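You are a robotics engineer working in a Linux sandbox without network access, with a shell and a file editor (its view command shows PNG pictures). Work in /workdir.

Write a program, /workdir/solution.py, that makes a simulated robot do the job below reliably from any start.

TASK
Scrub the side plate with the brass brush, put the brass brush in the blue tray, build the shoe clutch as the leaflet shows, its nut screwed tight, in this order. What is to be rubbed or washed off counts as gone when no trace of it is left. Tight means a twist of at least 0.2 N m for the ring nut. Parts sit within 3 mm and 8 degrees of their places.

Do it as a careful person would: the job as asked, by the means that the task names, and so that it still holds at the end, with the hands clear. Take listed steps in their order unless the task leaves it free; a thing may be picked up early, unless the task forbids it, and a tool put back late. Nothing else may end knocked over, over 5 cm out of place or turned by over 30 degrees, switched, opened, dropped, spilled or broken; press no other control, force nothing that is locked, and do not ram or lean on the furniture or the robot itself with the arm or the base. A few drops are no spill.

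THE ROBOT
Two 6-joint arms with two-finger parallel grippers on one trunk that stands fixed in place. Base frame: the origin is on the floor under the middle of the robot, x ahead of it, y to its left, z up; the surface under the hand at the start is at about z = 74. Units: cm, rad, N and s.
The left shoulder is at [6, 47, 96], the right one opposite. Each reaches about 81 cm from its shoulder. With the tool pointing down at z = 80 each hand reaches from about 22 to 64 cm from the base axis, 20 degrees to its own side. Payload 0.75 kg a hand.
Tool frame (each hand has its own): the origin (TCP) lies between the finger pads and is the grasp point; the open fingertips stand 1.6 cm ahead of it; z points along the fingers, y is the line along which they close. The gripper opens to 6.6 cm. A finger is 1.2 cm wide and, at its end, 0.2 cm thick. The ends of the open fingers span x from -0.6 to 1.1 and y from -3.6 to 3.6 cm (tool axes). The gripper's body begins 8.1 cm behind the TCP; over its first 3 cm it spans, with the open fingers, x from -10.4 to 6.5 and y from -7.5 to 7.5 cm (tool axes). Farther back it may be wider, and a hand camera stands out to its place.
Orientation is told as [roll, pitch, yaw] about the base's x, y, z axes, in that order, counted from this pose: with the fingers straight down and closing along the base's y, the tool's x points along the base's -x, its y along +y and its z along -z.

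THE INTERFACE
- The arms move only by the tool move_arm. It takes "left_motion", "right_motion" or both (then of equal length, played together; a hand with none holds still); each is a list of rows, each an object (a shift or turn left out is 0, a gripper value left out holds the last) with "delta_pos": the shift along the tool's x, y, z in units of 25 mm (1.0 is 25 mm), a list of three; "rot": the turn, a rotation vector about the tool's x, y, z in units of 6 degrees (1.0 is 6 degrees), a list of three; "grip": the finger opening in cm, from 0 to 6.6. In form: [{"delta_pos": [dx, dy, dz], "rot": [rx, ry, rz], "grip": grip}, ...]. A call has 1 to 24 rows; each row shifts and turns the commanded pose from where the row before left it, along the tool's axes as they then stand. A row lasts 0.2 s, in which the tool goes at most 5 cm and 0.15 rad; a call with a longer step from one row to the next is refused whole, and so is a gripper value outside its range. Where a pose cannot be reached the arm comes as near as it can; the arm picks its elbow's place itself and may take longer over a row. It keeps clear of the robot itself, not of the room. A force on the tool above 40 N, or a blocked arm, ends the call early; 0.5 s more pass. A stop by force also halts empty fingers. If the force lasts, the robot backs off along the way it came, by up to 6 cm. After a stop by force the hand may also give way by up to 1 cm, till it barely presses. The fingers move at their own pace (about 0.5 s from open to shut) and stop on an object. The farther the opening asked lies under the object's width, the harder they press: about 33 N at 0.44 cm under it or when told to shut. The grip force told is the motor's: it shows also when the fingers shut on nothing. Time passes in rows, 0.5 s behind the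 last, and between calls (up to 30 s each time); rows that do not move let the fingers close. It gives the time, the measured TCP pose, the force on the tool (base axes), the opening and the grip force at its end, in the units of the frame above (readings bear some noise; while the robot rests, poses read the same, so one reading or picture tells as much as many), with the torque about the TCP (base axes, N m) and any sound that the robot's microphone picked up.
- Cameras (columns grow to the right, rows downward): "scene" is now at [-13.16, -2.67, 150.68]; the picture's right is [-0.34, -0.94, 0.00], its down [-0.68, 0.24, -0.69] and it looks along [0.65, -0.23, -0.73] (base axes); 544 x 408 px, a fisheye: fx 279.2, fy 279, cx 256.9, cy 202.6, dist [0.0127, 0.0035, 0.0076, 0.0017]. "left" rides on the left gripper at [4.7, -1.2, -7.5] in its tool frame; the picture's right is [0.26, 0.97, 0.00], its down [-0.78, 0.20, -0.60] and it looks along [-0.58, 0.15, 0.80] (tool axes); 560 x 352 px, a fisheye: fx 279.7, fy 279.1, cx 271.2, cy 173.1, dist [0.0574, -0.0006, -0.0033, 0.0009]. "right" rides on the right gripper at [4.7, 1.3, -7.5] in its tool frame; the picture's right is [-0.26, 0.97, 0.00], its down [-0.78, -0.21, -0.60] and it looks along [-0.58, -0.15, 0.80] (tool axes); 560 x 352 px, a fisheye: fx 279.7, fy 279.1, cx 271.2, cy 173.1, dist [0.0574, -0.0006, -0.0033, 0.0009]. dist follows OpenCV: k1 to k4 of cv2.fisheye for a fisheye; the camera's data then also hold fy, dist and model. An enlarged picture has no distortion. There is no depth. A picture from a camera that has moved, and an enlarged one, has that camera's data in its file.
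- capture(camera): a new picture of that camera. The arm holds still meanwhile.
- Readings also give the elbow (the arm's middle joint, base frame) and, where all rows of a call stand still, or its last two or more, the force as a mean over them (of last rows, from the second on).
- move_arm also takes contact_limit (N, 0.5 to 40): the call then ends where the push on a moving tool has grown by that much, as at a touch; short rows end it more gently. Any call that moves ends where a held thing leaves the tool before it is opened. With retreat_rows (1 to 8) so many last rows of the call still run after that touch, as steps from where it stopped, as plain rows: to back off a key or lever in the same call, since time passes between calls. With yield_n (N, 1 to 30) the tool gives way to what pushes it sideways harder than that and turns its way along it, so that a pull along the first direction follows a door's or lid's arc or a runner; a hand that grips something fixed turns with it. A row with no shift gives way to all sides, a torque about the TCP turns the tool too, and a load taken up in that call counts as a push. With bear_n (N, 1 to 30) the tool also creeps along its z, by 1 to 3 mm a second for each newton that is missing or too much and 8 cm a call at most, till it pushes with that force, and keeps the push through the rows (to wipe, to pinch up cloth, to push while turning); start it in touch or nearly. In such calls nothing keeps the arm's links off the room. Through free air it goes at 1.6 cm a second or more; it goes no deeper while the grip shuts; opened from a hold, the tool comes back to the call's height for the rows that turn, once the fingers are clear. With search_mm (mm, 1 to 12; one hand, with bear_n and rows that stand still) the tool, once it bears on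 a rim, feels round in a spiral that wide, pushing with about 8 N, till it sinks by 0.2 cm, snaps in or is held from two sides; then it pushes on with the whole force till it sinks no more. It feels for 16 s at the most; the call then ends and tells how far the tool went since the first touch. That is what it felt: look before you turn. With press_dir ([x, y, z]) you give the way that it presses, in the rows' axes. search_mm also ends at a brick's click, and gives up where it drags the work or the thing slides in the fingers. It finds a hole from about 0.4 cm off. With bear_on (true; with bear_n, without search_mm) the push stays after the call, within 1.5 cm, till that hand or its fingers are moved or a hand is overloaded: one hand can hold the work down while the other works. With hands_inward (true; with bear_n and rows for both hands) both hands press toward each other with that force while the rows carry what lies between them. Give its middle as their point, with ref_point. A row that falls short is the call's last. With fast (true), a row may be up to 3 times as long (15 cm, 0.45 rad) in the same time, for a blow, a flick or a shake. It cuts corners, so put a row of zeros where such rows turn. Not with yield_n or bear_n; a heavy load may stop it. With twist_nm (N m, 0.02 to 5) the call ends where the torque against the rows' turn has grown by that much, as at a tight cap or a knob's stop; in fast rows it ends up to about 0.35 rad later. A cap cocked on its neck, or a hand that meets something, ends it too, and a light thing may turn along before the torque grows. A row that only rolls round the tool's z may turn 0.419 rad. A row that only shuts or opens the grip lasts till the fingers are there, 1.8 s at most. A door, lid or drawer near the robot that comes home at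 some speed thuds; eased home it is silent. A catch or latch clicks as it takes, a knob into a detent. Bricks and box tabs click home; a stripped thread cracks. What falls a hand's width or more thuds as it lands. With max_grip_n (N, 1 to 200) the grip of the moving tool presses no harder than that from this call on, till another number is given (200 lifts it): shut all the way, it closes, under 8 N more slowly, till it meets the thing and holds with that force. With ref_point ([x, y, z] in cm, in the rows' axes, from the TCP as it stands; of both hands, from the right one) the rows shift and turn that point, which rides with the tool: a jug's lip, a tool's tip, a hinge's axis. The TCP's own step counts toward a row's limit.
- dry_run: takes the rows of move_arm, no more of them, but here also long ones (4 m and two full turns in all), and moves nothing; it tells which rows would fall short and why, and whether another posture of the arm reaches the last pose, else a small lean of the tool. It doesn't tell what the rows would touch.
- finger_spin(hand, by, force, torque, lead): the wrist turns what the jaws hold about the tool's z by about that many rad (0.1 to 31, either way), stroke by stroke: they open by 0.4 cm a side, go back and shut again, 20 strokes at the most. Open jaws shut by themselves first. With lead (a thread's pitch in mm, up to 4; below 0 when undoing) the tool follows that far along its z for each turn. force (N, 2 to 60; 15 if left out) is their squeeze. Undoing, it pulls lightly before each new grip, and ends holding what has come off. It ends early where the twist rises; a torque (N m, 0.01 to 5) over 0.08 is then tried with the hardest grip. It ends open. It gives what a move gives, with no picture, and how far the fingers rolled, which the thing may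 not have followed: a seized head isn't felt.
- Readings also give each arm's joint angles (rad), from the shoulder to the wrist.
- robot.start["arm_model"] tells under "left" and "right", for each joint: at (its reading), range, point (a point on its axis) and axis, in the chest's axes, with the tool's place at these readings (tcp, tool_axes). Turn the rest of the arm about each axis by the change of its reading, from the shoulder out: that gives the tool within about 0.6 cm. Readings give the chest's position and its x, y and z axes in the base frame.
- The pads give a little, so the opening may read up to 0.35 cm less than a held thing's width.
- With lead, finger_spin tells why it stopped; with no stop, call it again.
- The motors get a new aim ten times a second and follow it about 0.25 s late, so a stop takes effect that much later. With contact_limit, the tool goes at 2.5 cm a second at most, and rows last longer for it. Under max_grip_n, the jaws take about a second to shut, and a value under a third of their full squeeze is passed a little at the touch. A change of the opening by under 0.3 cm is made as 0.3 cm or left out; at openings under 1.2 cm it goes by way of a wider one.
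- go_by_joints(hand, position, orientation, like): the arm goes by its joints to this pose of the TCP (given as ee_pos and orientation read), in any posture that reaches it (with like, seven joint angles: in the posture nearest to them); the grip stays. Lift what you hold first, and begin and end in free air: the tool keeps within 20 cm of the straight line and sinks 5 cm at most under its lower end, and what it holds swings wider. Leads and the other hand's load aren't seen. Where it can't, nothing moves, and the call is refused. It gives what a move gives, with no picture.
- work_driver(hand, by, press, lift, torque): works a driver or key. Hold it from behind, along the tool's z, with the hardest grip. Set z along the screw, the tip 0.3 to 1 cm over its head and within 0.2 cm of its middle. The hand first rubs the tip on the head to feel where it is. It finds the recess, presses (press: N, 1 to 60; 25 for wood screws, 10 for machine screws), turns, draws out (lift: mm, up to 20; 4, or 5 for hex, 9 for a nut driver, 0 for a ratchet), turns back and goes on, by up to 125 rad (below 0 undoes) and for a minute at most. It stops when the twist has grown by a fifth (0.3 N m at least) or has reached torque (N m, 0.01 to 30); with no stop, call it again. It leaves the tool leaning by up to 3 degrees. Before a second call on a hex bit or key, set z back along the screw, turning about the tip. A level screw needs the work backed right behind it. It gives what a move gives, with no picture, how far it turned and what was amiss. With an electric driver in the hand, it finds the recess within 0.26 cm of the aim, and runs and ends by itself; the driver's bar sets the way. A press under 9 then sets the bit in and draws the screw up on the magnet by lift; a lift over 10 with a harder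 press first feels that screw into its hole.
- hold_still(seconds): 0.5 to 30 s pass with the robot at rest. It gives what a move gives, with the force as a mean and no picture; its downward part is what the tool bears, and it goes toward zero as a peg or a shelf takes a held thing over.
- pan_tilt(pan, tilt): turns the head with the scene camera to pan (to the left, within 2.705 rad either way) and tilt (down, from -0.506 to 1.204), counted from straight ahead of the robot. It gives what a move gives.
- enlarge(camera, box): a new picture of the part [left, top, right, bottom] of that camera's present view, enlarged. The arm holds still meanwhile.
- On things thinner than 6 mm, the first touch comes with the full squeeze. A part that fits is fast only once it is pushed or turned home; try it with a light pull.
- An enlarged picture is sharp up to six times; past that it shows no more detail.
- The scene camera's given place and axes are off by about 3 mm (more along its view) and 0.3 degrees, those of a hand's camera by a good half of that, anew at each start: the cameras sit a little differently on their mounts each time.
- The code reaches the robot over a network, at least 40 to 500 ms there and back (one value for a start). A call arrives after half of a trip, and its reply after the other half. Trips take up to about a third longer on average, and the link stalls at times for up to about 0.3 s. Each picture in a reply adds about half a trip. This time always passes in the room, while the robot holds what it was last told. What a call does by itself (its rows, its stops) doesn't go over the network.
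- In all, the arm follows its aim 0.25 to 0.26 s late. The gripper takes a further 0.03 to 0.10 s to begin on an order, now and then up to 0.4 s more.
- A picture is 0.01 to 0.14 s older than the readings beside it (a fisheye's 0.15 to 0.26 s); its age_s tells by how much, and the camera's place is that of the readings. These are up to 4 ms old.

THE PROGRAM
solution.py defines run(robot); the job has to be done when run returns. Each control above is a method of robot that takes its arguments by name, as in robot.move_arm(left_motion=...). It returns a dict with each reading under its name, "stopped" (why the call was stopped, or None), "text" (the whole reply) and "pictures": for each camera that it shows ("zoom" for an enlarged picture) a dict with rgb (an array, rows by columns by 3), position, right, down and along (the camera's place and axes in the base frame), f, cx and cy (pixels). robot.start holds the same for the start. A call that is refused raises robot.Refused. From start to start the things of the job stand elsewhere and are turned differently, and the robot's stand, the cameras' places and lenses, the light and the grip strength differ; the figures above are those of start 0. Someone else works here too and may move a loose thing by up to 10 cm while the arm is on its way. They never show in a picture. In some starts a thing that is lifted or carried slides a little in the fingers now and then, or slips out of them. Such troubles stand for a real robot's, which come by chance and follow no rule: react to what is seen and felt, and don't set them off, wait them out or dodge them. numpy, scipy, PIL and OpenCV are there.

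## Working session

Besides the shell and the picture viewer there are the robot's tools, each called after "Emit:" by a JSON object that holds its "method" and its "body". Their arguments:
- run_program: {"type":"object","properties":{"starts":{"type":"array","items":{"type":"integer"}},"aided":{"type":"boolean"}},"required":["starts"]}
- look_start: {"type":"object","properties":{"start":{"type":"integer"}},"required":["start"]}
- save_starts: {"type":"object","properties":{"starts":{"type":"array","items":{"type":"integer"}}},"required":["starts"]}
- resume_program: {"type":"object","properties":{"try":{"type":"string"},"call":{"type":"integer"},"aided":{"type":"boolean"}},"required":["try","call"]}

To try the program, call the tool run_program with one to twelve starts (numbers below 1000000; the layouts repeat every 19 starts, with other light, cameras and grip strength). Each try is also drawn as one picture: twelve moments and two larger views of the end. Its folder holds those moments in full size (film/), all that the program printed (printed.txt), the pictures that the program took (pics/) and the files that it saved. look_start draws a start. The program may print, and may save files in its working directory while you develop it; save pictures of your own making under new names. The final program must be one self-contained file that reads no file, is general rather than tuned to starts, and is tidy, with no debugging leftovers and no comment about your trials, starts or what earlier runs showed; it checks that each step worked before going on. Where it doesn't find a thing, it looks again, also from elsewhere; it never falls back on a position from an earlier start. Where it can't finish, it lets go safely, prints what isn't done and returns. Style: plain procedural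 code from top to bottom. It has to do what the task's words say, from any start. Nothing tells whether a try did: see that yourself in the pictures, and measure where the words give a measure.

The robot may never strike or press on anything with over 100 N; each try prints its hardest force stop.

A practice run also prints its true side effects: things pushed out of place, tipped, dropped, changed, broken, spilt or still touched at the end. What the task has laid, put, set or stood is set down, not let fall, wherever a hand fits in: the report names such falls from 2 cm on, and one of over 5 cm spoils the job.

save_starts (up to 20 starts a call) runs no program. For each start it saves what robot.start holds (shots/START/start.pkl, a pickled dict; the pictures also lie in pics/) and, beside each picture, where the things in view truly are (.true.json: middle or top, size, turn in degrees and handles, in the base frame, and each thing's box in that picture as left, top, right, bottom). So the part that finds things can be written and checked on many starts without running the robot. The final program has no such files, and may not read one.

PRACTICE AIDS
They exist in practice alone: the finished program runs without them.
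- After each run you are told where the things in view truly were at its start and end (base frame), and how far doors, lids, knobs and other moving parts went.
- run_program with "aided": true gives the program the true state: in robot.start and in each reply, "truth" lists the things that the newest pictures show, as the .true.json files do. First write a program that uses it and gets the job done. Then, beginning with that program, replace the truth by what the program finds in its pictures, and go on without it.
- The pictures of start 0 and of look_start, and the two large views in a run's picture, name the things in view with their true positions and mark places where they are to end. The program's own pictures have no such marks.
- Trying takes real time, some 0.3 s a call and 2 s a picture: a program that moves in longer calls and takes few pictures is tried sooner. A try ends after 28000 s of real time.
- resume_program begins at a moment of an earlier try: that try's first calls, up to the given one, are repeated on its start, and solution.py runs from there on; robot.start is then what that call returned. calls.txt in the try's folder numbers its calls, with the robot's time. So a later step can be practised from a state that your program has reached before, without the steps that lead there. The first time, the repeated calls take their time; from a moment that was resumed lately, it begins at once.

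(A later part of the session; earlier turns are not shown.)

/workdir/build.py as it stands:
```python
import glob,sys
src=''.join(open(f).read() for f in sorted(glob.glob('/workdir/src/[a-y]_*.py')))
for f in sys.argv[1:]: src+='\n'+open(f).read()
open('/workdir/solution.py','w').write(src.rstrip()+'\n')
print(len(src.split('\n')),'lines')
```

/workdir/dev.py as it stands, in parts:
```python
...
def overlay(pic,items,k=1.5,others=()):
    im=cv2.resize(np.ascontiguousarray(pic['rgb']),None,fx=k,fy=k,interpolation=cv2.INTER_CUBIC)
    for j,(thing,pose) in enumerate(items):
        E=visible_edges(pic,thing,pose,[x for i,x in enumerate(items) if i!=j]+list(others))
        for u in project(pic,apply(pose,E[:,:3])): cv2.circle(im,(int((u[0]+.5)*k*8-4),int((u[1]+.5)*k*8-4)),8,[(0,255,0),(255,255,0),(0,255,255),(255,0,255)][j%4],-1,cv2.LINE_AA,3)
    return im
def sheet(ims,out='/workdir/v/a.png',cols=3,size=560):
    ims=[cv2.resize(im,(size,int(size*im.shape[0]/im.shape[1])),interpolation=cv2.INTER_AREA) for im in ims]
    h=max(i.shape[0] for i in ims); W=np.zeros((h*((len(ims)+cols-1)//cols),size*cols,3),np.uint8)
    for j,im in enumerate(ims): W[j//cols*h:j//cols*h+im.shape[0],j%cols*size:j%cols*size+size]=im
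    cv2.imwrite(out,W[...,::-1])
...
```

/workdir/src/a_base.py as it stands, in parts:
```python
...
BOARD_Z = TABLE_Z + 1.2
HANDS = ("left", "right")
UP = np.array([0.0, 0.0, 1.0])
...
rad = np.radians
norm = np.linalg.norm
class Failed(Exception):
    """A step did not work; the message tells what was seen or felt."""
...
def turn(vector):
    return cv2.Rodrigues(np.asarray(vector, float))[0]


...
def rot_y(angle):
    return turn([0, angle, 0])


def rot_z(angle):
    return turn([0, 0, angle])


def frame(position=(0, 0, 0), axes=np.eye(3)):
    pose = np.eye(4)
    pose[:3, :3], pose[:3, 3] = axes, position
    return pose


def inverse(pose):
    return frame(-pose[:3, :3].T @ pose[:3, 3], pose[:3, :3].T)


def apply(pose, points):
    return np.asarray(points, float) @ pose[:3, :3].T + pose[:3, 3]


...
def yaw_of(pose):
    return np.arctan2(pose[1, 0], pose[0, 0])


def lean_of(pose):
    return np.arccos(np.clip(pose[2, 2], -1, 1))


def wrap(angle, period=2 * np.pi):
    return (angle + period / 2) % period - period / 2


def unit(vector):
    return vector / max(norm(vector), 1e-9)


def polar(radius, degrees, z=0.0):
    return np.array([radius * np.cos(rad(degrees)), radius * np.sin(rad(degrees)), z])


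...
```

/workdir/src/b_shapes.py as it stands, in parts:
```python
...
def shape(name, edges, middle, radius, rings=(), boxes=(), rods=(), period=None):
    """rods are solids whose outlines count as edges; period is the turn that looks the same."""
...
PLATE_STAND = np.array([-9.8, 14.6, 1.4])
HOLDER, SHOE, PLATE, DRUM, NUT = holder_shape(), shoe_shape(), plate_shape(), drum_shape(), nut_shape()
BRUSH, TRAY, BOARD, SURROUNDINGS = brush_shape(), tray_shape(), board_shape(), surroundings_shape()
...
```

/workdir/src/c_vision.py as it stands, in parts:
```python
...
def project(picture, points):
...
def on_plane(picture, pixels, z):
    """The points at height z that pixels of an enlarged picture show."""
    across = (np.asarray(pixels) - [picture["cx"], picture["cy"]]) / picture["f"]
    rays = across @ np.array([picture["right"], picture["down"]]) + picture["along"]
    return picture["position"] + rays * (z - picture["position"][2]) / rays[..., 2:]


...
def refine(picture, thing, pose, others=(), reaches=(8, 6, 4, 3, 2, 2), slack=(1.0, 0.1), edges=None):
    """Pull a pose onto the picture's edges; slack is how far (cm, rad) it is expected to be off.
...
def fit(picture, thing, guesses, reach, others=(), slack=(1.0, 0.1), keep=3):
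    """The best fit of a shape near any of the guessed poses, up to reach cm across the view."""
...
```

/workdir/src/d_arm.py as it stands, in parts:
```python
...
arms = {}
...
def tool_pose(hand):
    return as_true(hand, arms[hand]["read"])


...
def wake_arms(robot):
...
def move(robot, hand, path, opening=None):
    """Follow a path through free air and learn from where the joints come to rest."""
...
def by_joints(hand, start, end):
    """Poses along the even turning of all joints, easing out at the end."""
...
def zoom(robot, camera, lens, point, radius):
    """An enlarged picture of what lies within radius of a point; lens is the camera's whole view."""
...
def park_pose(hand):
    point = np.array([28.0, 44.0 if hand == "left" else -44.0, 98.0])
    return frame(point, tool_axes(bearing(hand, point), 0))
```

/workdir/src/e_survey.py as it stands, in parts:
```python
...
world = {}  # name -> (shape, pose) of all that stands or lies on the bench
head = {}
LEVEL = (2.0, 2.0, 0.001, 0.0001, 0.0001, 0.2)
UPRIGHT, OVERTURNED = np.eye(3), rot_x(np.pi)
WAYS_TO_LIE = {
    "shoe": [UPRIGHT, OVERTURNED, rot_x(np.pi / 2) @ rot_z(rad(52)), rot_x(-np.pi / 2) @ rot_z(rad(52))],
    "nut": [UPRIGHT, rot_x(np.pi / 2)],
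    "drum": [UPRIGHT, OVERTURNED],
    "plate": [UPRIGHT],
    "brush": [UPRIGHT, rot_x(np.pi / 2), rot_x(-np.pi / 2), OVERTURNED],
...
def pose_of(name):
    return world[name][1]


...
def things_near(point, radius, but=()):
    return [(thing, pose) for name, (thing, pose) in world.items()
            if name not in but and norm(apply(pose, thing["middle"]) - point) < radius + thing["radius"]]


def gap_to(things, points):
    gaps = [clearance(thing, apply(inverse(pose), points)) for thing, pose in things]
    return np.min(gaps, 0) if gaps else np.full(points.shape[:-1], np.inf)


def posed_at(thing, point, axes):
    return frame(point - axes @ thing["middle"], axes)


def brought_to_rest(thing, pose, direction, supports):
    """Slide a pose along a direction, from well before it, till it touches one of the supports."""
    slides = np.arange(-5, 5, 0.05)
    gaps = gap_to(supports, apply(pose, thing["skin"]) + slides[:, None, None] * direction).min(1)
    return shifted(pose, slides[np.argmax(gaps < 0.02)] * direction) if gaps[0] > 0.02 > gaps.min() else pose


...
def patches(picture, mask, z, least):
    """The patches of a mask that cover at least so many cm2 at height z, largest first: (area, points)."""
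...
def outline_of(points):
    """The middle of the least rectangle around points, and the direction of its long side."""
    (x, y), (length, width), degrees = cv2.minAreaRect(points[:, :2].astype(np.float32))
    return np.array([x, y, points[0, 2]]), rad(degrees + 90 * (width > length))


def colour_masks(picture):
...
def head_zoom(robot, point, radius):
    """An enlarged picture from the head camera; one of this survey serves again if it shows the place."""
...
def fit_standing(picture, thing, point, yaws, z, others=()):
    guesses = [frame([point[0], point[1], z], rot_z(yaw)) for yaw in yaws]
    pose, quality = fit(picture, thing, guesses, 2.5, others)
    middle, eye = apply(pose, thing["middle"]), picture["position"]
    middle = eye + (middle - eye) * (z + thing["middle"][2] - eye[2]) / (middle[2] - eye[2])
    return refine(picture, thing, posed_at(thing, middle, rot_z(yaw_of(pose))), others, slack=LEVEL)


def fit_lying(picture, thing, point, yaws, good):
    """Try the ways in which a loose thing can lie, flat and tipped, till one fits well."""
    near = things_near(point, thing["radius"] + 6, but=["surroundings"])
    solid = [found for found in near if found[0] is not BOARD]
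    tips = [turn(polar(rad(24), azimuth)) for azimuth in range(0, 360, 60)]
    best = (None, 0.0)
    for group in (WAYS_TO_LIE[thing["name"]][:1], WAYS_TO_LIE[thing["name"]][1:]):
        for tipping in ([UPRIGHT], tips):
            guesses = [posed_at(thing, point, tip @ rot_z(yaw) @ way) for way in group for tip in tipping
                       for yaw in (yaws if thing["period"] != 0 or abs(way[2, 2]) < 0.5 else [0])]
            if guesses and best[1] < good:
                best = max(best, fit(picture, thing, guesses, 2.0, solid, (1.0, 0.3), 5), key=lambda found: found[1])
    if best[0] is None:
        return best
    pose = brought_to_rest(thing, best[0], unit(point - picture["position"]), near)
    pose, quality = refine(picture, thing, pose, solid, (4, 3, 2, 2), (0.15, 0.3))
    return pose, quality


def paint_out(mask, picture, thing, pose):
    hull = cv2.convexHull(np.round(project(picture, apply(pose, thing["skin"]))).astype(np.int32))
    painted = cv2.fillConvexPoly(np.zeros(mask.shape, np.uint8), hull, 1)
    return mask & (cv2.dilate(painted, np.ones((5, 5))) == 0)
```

View /workdir/v/a.png

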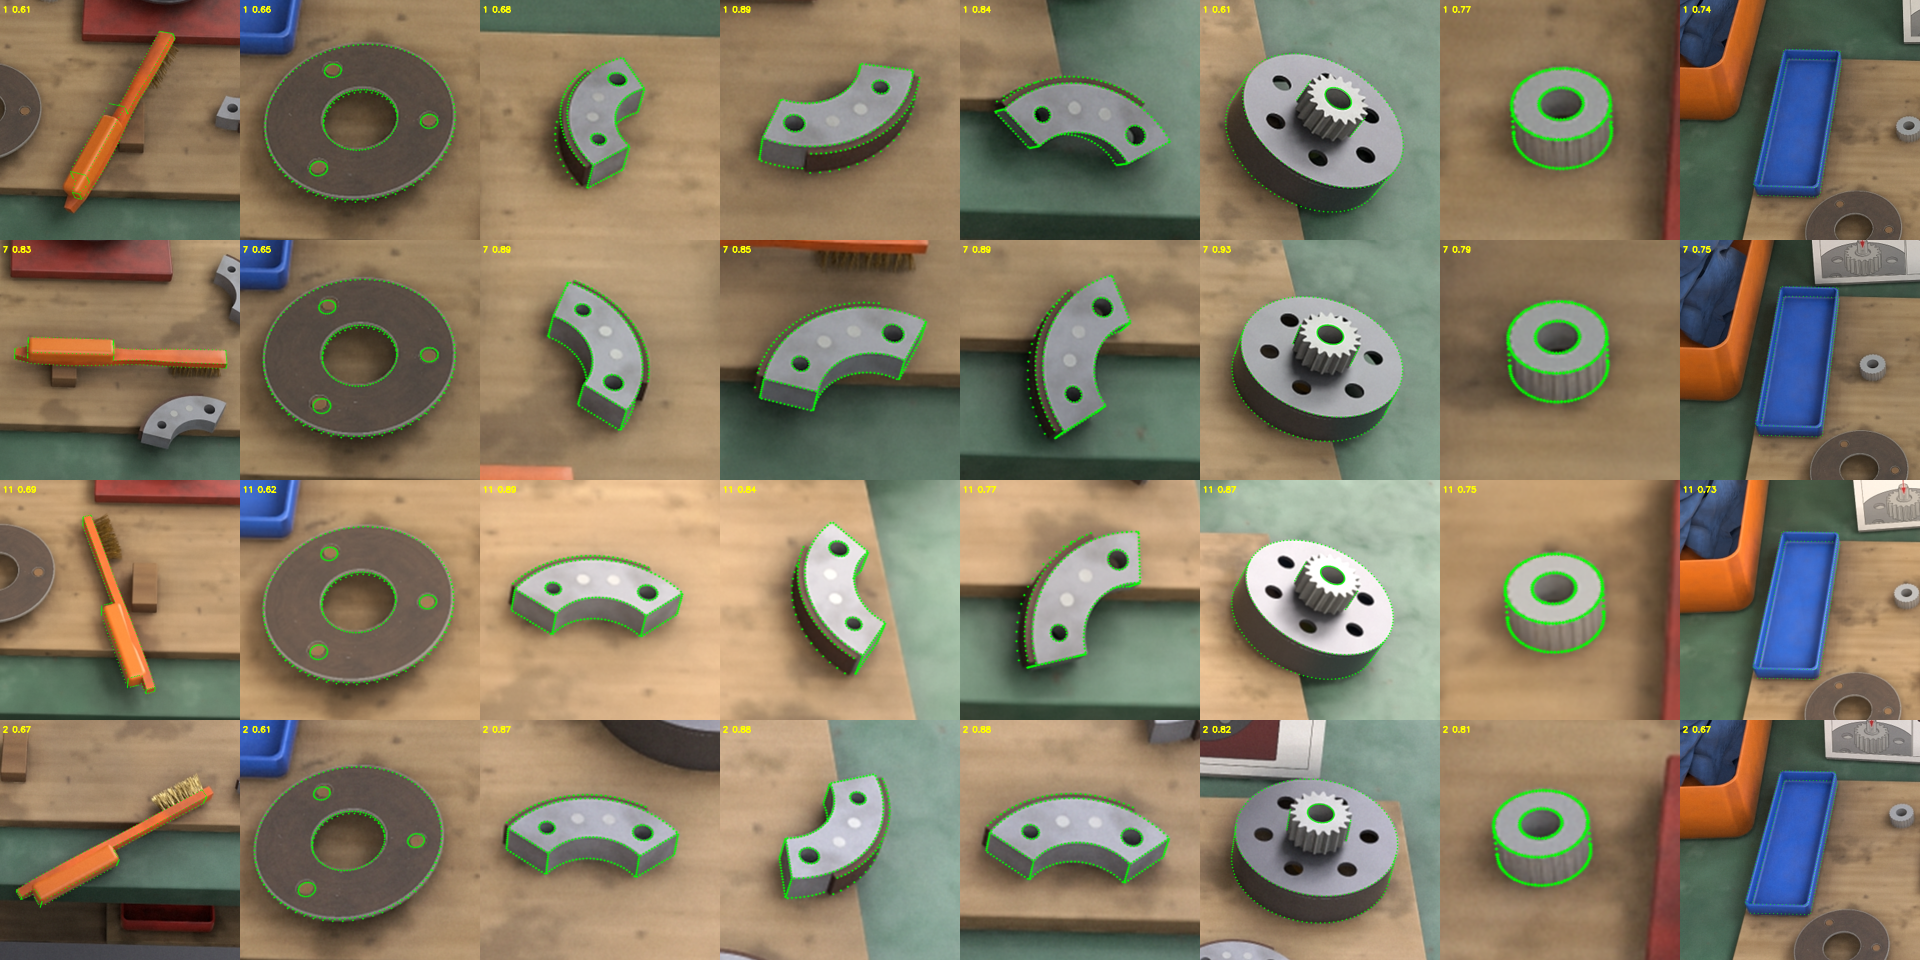

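```bash
cd /workdir; python3 - <<'E'
s=open('src/e_survey.py').read()
a=s.index('def fit_lying'); b=s.index('def paint_out')
s=s[:a]+'''def lying_poses(thing, point):
    """Groups of poses in which a loose thing may lie at a point, the likeliest first."""
    tips = [turn(polar(rad(24), azimuth)) for azimuth in range(0, 360, 60)]
    ways = WAYS_TO_LIE[thing["name"]]
    for some_ways, some_tips in itertools.product((ways[:1], ways[1:]), ([UPRIGHT], tips)):
        yield [posed_at(thing, point, tip @ rot_z(rad(yaw)) @ way) for way in some_ways for tip in some_tips
               for yaw in range(0, 360, 360 if thing["period"] == 0 and abs(way[2, 2]) > 0.5 else 15)]


def brush_poses(picture, points):
    """Poses that put the ends of the brush on the ends of its patch."""
    centre, yaw = outline_of(points)
    reach = (points - centre) @ polar(1, np.degrees(yaw))
    ends = project(picture, [points[reach < reach.min() + 0.6].mean(0), points[reach > reach.max() - 0.6].mean(0)])
    poses = []
    for rise, (tail, tip) in itertools.product(np.arange(-3.2, 3.3, 0.8), (ends, ends[::-1])):
        tail, tip = on_plane(picture, tail, centre[2] - rise), on_plane(picture, tip, centre[2] + rise)
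        axes = rot_z(np.arctan2(*(tip - tail)[1::-1])) @ rot_y(-np.arcsin(unit(tip - tail)[2]))
        poses += [(abs(norm(tip - tail) - 16.6) + 0.1 * abs(rise), frame((tail + tip) / 2 - 1.7 * (axes @ way)[:, 2], axes @ way))
                  for way in WAYS_TO_LIE["brush"]]
    return [[pose for _, pose in sorted(poses, key=lambda found: found[0])[:40]]]


def fit_lying(picture, thing, groups, reach, keep):
    """Fit a loose thing from groups of guesses till one fits well, and let it rest on what is under it."""
    best, near = (None, 0.0), []
    for guesses in groups:
        if guesses and best[1] < 0.72:
            near = things_near(apply(guesses[0], thing["middle"]), thing["radius"] + 3, but=["surroundings", "board"])
            best = max(best, fit(picture, thing, guesses, reach, near, (1.0, 0.3), keep), key=lambda found: found[1])
    if best[0] is None:
        return best
    sight = unit(apply(best[0], thing["middle"]) - picture["position"])
    pose = brought_to_rest(thing, best[0], sight, near + [world["board"]])
    return refine(picture, thing, pose, near, (4, 3, 2, 2), (0.15, 0.3))


'''+s[b:]
s+='''

def find_fixtures(robot, overview, masks):
    """Find the board, the holder and the tray. Gives the mask of the bench in the overview."""
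    wood = patches(overview, cv2.morphologyEx(masks["wood"].astype(np.uint8), cv2.MORPH_CLOSE, np.ones((15, 3))), BOARD_Z, 150)
    if "board" not in world:
        if not wood:
            raise Failed("the board is not in sight")
        points = np.vstack([points for _, points in wood if abs(points[:, 0].mean() - wood[0][1][:, 0].mean()) < 12])
        pose, quality = fit_standing(overview, BOARD, outline_of(points)[0], [0], BOARD_Z)
        if quality < 0.35:
            raise Failed("the board's edges are not clear")
        world.update(board=(BOARD, pose), surroundings=(SURROUNDINGS, pose))
    pixels = np.dstack(np.meshgrid(*map(np.arange, overview["rgb"].shape[1::-1])))
    x, y, _ = np.moveaxis(apply(inverse(pose_of("board")), on_plane(overview, pixels, BOARD_Z + 1)), -1, 0)
    bench = (x > -25) & (x < 19.5) & (y > -48) & (y < 40) & ((y < 27.5) | (x < -4))
    for name, thing, colour in (("holder", HOLDER, "red"), ("tray", TRAY, "blue")):
        found = patches(overview, masks[colour] & bench, BOARD_Z + 1.3, 12)
        if not found:
            raise Failed(f"the {name} is not in sight")
        point, yaw = outline_of(np.vstack([points for _, points in found if norm(points.mean(0) - found[0][1].mean(0)) < 14]))
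        yaws = [yaw] if thing is TRAY else yaw + np.pi / 2 * np.arange(4)
        if name in world and thing is HOLDER:
            yaws = [min(yaws, key=lambda a: abs(wrap(a - yaw_of(pose_of(name)))))]
        picture = head_zoom(robot, point + 2 * UP, 11)
        pose, quality = fit_standing(picture, thing, point, yaws, BOARD_Z, [world[part] for part in built])
        if quality < 0.3:
            raise Failed(f"the {name} is not clear to see")
        world[name] = (thing, pose)
    for name, seat in built.items():
        world[name] = (world[name][0], pose_of("holder") @ seat)
    return bench


def find_by_patches(robot, overview, mask, names, thing, area):
    """Look for things of one shape, each covering about that area, in the patches of a mask."""
    for thing_there, pose in things_near(O, np.inf, but=["board", "surroundings"]):
        mask = paint_out(mask, overview, thing_there, pose)
    names = [name for name in names if name not in world]
    height = BOARD_Z + thing["middle"][2] - 0.2
    found = sorted(patches(overview, mask, height, 0.3 * area), key=lambda patch: abs(np.log(patch[0] / area)))
    for size, points in found[:6]:
        count = int(np.clip(round(size / area), 1, 5))
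        criteria = (cv2.TERM_CRITERIA_MAX_ITER, 10, 0)
        for seed in cv2.kmeans(points.astype(np.float32), count, None, criteria, 2, cv2.KMEANS_PP_CENTERS)[2]:
            if names:
                picture = head_zoom(robot, seed.astype(float), thing["radius"] + 2)
                pose, quality = fit_lying(picture, thing, lying_poses(thing, seed.astype(float)), 2.0, 5)
                if quality > 0.55 and gap_to(things_near(O, np.inf), apply(pose, thing["middle"])) > 0:
                    world[names.pop(0)] = (thing, pose)


def survey(robot):
    """See where everything is that is not held or built in. The arms must be parked."""
    for name in LOOSE:
        if name not in built and name not in [arm["holds"] for arm in arms.values()]:
            world.pop(name, None)
    head["zooms"] = []
    overview = zoom(robot, "scene", head["lens"], np.array([44.0, 0.0, BOARD_Z]), 42)
    masks = colour_masks(overview)
    bench = find_fixtures(robot, overview, masks)
    if "plate" not in world:
        stand = apply(pose_of("board"), PLATE_STAND)
        pose, quality = fit_standing(head_zoom(robot, stand, 7), PLATE, stand, rad(np.arange(0, 120, 15)), stand[2])
        if quality > 0.45:
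            world["plate"] = (PLATE, pose)
    orange = patches(overview, masks["orange"] & bench, BOARD_Z + 1.6, 2)
    if "brush" not in world and orange:
        points = np.vstack([points for _, points in orange if norm(points.mean(0) - orange[0][1].mean(0)) < 14])
        picture = head_zoom(robot, outline_of(points)[0], 11)
        pose, quality = fit_lying(picture, BRUSH, brush_poses(overview, points), 0.6, 16)
        if quality > 0.4:
            world["brush"] = (BRUSH, pose)
    find_by_patches(robot, overview, masks["grey"] & bench, ["drum"], DRUM, 105)
    find_by_patches(robot, overview, masks["grey"] & bench, SHOES, SHOE, 16)
    find_by_patches(robot, overview, masks["grey"] & bench, ["nut"], NUT, 7)
    find_by_patches(robot, overview, masks["rusty"] & bench, ["plate"], PLATE, 60)


'''
s=s.replace('''head = {}
''','''built = {}  # name -> pose in the holder's frame of the parts that are fitted
head = {}
SHOES = ("shoe 1", "shoe 2", "shoe 3")
LOOSE = ("brush", *SHOES, "plate", "drum", "nut")
''')
open('src/e_survey.py','w').write(s)
E
cat > explore4.py <<'E'
import pickle
def run(robot):
    log=[]; wake_arms(robot)
    for hand in HANDS: move(robot,hand,by_joints(hand,tool_pose(hand),park_pose(hand)))
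    robot.pan_tilt(pan=0.03,tilt=0.9)
    head['lens']=robot.capture(camera='scene')['pictures']['scene']
    log.append(head['lens']); log.append(zoom(robot,'scene',head['lens'],np.array([44,0,BOARD_Z]),42))
    for x,y in itertools.product((34,56),(-26,-6,14,30)): log.append(zoom(robot,'scene',head['lens'],np.array([x,y,BOARD_Z]),22))
    pickle.dump(log,open('log.pkl','wb'))
E
cat > t_survey.py <<'E'
from dev import *
import json
def fake(pics):
    def z(robot,camera,lens,point,radius):
        if radius>40: return pics[1]
        return min(pics[2:],key=lambda p:np.abs(project(p,point)-272).max())
    return z
ims=[]
for i in [int(a) for a in sys.argv[1:]]:
    f=sorted(glob.glob(f'runs/00[67]_start{i}/log.pkl'))[-1]; L=pickle.load(open(f,'rb')); pics=[e.get('pic',e) for e in L]
    world.clear(); head['lens']=pics[0]; zoom=fake(pics); t0=time.time(); survey(None)
    T=json.load(open(f'shots/{i}/pics/000_scene.true.json'))['things']; out=[]
    for n,(th,pose) in world.items():
        if n in('surroundings','board'): continue
        key=dict(plate='side plate',tray='blue tray',shoe='clutch shoe').get(th['name'],th['name'])
        cen=apply(pose,dict(shoe=(2.4,1.8,.75),drum=(0,0,2.4),brush=(0,0,1.6),holder=(0,0,4.9)).get(th['name'],th['middle']))
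        c=[t for t in T if key in t['name'] and 'centre' in t and 'goal' not in t['name'] and 'board' not in t['name']]
        if not c: out.append(n+' ?'); continue
        t=min(c,key=lambda t:norm(cen-t['centre'])); d=norm(cen-t['centre'])
        dy=np.degrees(wrap(yaw_of(pose)-rad(t['yaw']+90*(n in('tray','holder'))),th['period'] or 2*np.pi)) if th['period']!=0 else 0; dt=np.degrees(lean_of(pose))-t['tilt']
        if d>.7 or abs(dy)>3 or abs(dt)>3: out.append(f"{n} d{d:.1f} y{dy:.0f} t{dt:.0f}")
    print(i,f'{time.time()-t0:.0f}s',len(head['zooms']),'missing',[n for n in LOOSE if n not in world],out)
    ims.append(overlay(pics[1],[w for n,w in world.items() if n!='surroundings'],k=2)[300:820])
sheet(ims,cols=3,size=640)
E
python3 t_survey.py 0 1 2 3 4 5 6 7 8 9 10 11 2>&1 | tail -20; python3 build.py explore4.py
```

```text
Traceback (most recent call last):
  File "/workdir/t_survey.py", line 11, in <module>
    world.clear(); head['lens']=pics[0]; zoom=fake(pics); t0=time.time(); survey(None)
                                                                          ~~~~~~^^^^^^
  File "/workdir/src/e_survey.py", line 200, in survey
    overview = zoom(robot, "scene", head["lens"], np.array([44.0, 0.0, BOARD_Z]), 42)
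  File "/workdir/src/d_arm.py", line 166, in zoom
    return seen_from(robot.enlarge(camera=camera, box=box)["pictures"]["zoom"], camera_pose(lens))
                     ^^^^^^^^^^^^^
AttributeError: 'NoneType' object has no attribute 'enlarge'
834 lines
```

Emit:
{"method": "run_program", "body": {"starts": [12,14,15,18]}}

```text
start 12: the program ran to its end; ended at 12 s after 13 calls; force stops 0; side effects: none; picture: runs/007_start12/film.png
truly, at the start (base frame, cm): brass brush middle [39.0, -2.5, 76.0], turned -106.0 degrees; side plate middle [38.0, 17.6, 76.7], turned -90.0 degrees; tin top [53.1, 25.2, 75.6], turned -90.0 degrees; clutch shoe middle [47.5, -10.6, 75.9], turned -38.0 degrees; clutch shoe middle [46.6, -24.4, 75.4], turned 50.0 degrees; clutch shoe middle [32.5, -17.2, 75.9], turned -95.0 degrees; clutch drum middle [58.7, -13.9, 77.6], turned -173.0 degrees; ring nut middle [32.5, 23.9, 75.8], turned -77.0 degrees; blue tray middle [53.1, 25.2, 76.1], turned -90.0 degrees; shoe clutch board middle [47.8, 3.0, 75.4], turned -90.0 degrees; drive plate on its holder middle [53.3, 3.0, 80.1], turned -90.0 degrees; orange washing basket middle [67.0, 43.3, 78.2], turned -94.0 degrees; blue work shirt middle [69.3, 44.0, 78.8], its own corners (two of the hem, then the upper outer ends) [[69.1, 53.5, 74.8], [71.1, 42.8, 74.6], [56.8, 52.9, 75.6], [75.8, 50.5, 74.5]], the middle of its top edge [65.2, 33.1, 74.8], 12% lying open; shoe clutch leaflet middle [79.5, -4.5, 87.3], turned -83.0 degrees
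truly, at the end (base frame, cm): brass brush middle [39.0, -2.5, 76.0], turned -106.0 degrees; side plate middle [38.0, 17.6, 76.7], turned -90.0 degrees; tin top [53.1, 25.2, 75.6], turned -90.0 degrees; clutch shoe middle [47.5, -10.6, 75.9], turned -38.0 degrees; clutch shoe middle [46.6, -24.4, 75.4], turned 50.0 degrees; clutch shoe middle [32.5, -17.2, 75.9], turned -95.0 degrees; clutch drum middle [58.7, -13.9, 77.6], turned -173.0 degrees; ring nut middle [32.5, 23.9, 75.8], turned -77.0 degrees; blue tray middle [53.1, 25.2, 76.1], turned -90.0 degrees; orange washing basket middle [67.0, 43.3, 78.2], turned -94.0 degrees

start 14: the program ran to its end; ended at 15 s after 13 calls; force stops 0; side effects: none; picture: runs/007_start14/film.png
truly, at the start (base frame, cm): brass brush middle [36.6, -9.5, 76.3], turned -53.0 degrees; side plate middle [38.0, 12.6, 76.7], turned -90.0 degrees; tin top [53.1, 20.2, 75.6], turned -90.0 degrees; clutch shoe middle [47.5, -15.6, 75.9], turned -38.0 degrees; clutch shoe middle [41.0, -28.8, 75.7], turned 81.0 degrees; clutch shoe middle [32.1, -22.4, 75.9], turned -78.0 degrees; clutch drum middle [57.5, -21.2, 77.6], turned -90.0 degrees; ring nut middle [30.4, 13.5, 75.4], turned -90.0 degrees; blue tray middle [53.1, 20.2, 76.1], turned -90.0 degrees; shoe clutch board middle [47.8, -2.0, 75.4], turned -90.0 degrees; drive plate on its holder middle [53.3, -2.0, 80.1], turned -90.0 degrees
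truly, at the end (base frame, cm): brass brush middle [36.6, -9.5, 76.3], turned -53.0 degrees; side plate middle [38.0, 12.6, 76.7], turned -90.0 degrees; tin top [53.1, 20.2, 75.6], turned -90.0 degrees; clutch shoe middle [47.5, -15.6, 75.9], turned -38.0 degrees; clutch shoe middle [41.0, -28.8, 75.7], turned 81.0 degrees; clutch shoe middle [32.1, -22.4, 75.9], turned -78.0 degrees; clutch drum middle [57.5, -21.2, 77.6], turned -90.0 degrees; ring nut middle [30.4, 13.5, 75.4], turned -90.0 degrees; blue tray middle [53.1, 20.2, 76.1], turned -90.0 degrees

start 15: the program ran to its end; ended at 7 s after 13 calls; force stops 0; side effects: none; picture: runs/007_start15/film.png
truly, at the start (base frame, cm): brass brush middle [41.5, 7.8, 76.8], turned -90.0 degrees; side plate middle [43.0, 27.6, 76.7], turned -90.0 degrees; tin top [58.1, 35.2, 75.6], turned -90.0 degrees; clutch shoe middle [52.6, -0.5, 75.9], turned -38.0 degrees; clutch shoe middle [50.1, -9.8, 75.9], turned 109.0 degrees; clutch shoe middle [40.0, -12.8, 75.9], turned -71.0 degrees; clutch drum middle [62.5, -6.2, 77.6], turned -90.0 degrees; ring nut middle [56.2, 28.5, 75.8], turned 108.0 degrees; blue tray middle [58.1, 35.2, 76.1], turned -90.0 degrees; shoe clutch board middle [52.8, 13.0, 75.4], turned -90.0 degrees; drive plate on its holder middle [58.3, 13.0, 80.1], turned -90.0 degrees
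truly, at the end (base frame, cm): brass brush middle [41.5, 7.8, 76.8], turned -90.0 degrees; side plate middle [43.0, 27.6, 76.7], turned -90.0 degrees; tin top [58.1, 35.2, 75.6], turned -90.0 degrees; clutch shoe middle [52.6, -0.5, 75.9], turned -38.0 degrees; clutch shoe middle [50.1, -9.8, 75.9], turned 109.0 degrees; clutch shoe middle [40.0, -12.8, 75.9], turned -71.0 degrees; clutch drum middle [62.5, -6.2, 77.6], turned -90.0 degrees; ring nut middle [56.2, 28.5, 75.8], turned 108.0 degrees; blue tray middle [58.1, 35.2, 76.1], turned -90.0 degrees

start 18: the program ran to its end; ended at 10 s after 13 calls; force stops 0; side effects: none; picture: runs/007_start18/film.png
truly, at the start (base frame, cm): brass brush middle [37.7, -3.9, 75.9], turned -52.0 degrees; side plate middle [43.0, 17.6, 76.7], turned -90.0 degrees; tin top [58.1, 25.2, 75.6], turned -90.0 degrees; clutch shoe middle [52.0, -9.1, 75.9], turned 177.0 degrees; clutch shoe middle [49.9, -24.8, 75.4], turned 16.0 degrees; clutch shoe middle [41.7, -24.2, 75.6], turned 98.0 degrees; clutch drum middle [62.5, -16.2, 77.6], turned -90.0 degrees; ring nut middle [51.6, 16.0, 75.8], turned 109.0 degrees; shoe clutch board middle [52.8, 3.0, 75.4], turned -90.0 degrees; drive plate on its holder middle [58.3, 3.0, 80.1], turned -90.0 degrees; blue tray middle [58.1, 25.2, 76.1], turned -90.0 degrees
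truly, at the end (base frame, cm): brass brush middle [37.7, -3.9, 75.9], turned -52.0 degrees; side plate middle [43.0, 17.6, 76.7], turned -90.0 degrees; tin top [58.1, 25.2, 75.6], turned -90.0 degrees; clutch shoe middle [52.0, -9.1, 75.9], turned 177.0 degrees; clutch shoe middle [49.9, -24.8, 75.4], turned 16.0 degrees; clutch shoe middle [41.7, -24.2, 75.6], turned 98.0 degrees; clutch drum middle [62.5, -16.2, 77.6], turned -90.0 degrees; ring nut middle [51.6, 16.0, 75.8], turned 109.0 degrees; blue tray middle [58.1, 25.2, 76.1], turned -90.0 degrees
```

```bash
cd /workdir; sed -i 's/^import json/import json,dev/; s/ zoom=fake(pics)/ dev.zoom=fake(pics)/' t_survey.py
python3 - <<'E'
s=open('/workdir/t_survey.py').read()
s=s.replace("return min(pics[2:],key=lambda p:np.abs(project(p,point)-272).max())","return min(pics[1:],key=lambda p:np.abs(project(p,point)-272).max() if p is not pics[1] else 272-radius*p['f']/100*.8)")
open('/workdir/t_survey.py','w').write(s)
E
python3 t_survey.py 0 1 2 3 4 5 6 7 8 9 10 11 12 14 15 18 2>&1 | tail -20
```

```text
0 3s 8 missing [] ['brush d0.5 y1 t3']
1 2s 8 missing [] ['brush d0.2 y-0 t-4']
2 1s 6 missing [] ['tray d0.7 y0 t0']
3 2s 6 missing [] ['tray d0.7 y0 t0', 'brush d0.4 y1 t4']
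4 3s 6 missing [] ['nut d33.5 y0 t43']
5 2s 6 missing [] []
6 1s 6 missing [] ['brush d0.1 y0 t5']
7 2s 6 missing [] ['brush d0.4 y-1 t4']
8 2s 6 missing [] []
9 1s 6 missing [] ['holder d1.2 y0 t0', 'tray d1.1 y0 t0', 'plate d0.8 y0 t0', 'brush d1.1 y1 t2', 'drum d1.3 y0 t1', 'shoe 1 d1.1 y-1 t1', 'shoe 2 d1.3 y1 t2', 'shoe 3 d1.1 y0 t1', 'nut d1.1 y0 t1']
10 2s 5 missing [] ['holder d0.8 y-0 t0', 'tray d0.9 y-0 t0', 'drum d0.9 y0 t1', 'shoe 2 d0.8 y-1 t1']
11 2s 7 missing [] ['brush d1.3 y-1 t11', 'shoe 1 d0.2 y0 t6']
12 1s 4 missing [] []
14 2s 5 missing [] []
15 1s 3 missing [] ['holder d1.3 y0 t0', 'tray d1.6 y0 t0', 'plate d1.1 y-0 t0', 'brush d1.0 y1 t5', 'drum d1.2 y0 t0', 'shoe 1 d1.2 y1 t1', 'shoe 2 d1.0 y-1 t2', 'shoe 3 d1.0 y1 t1', 'nut d1.3 y0 t1']
18 2s 4 missing [] ['brush d1.9 y1 t-2', 'shoe 2 d1.4 y-1 t1', 'shoe 3 d1.2 y-1 t-1']
```

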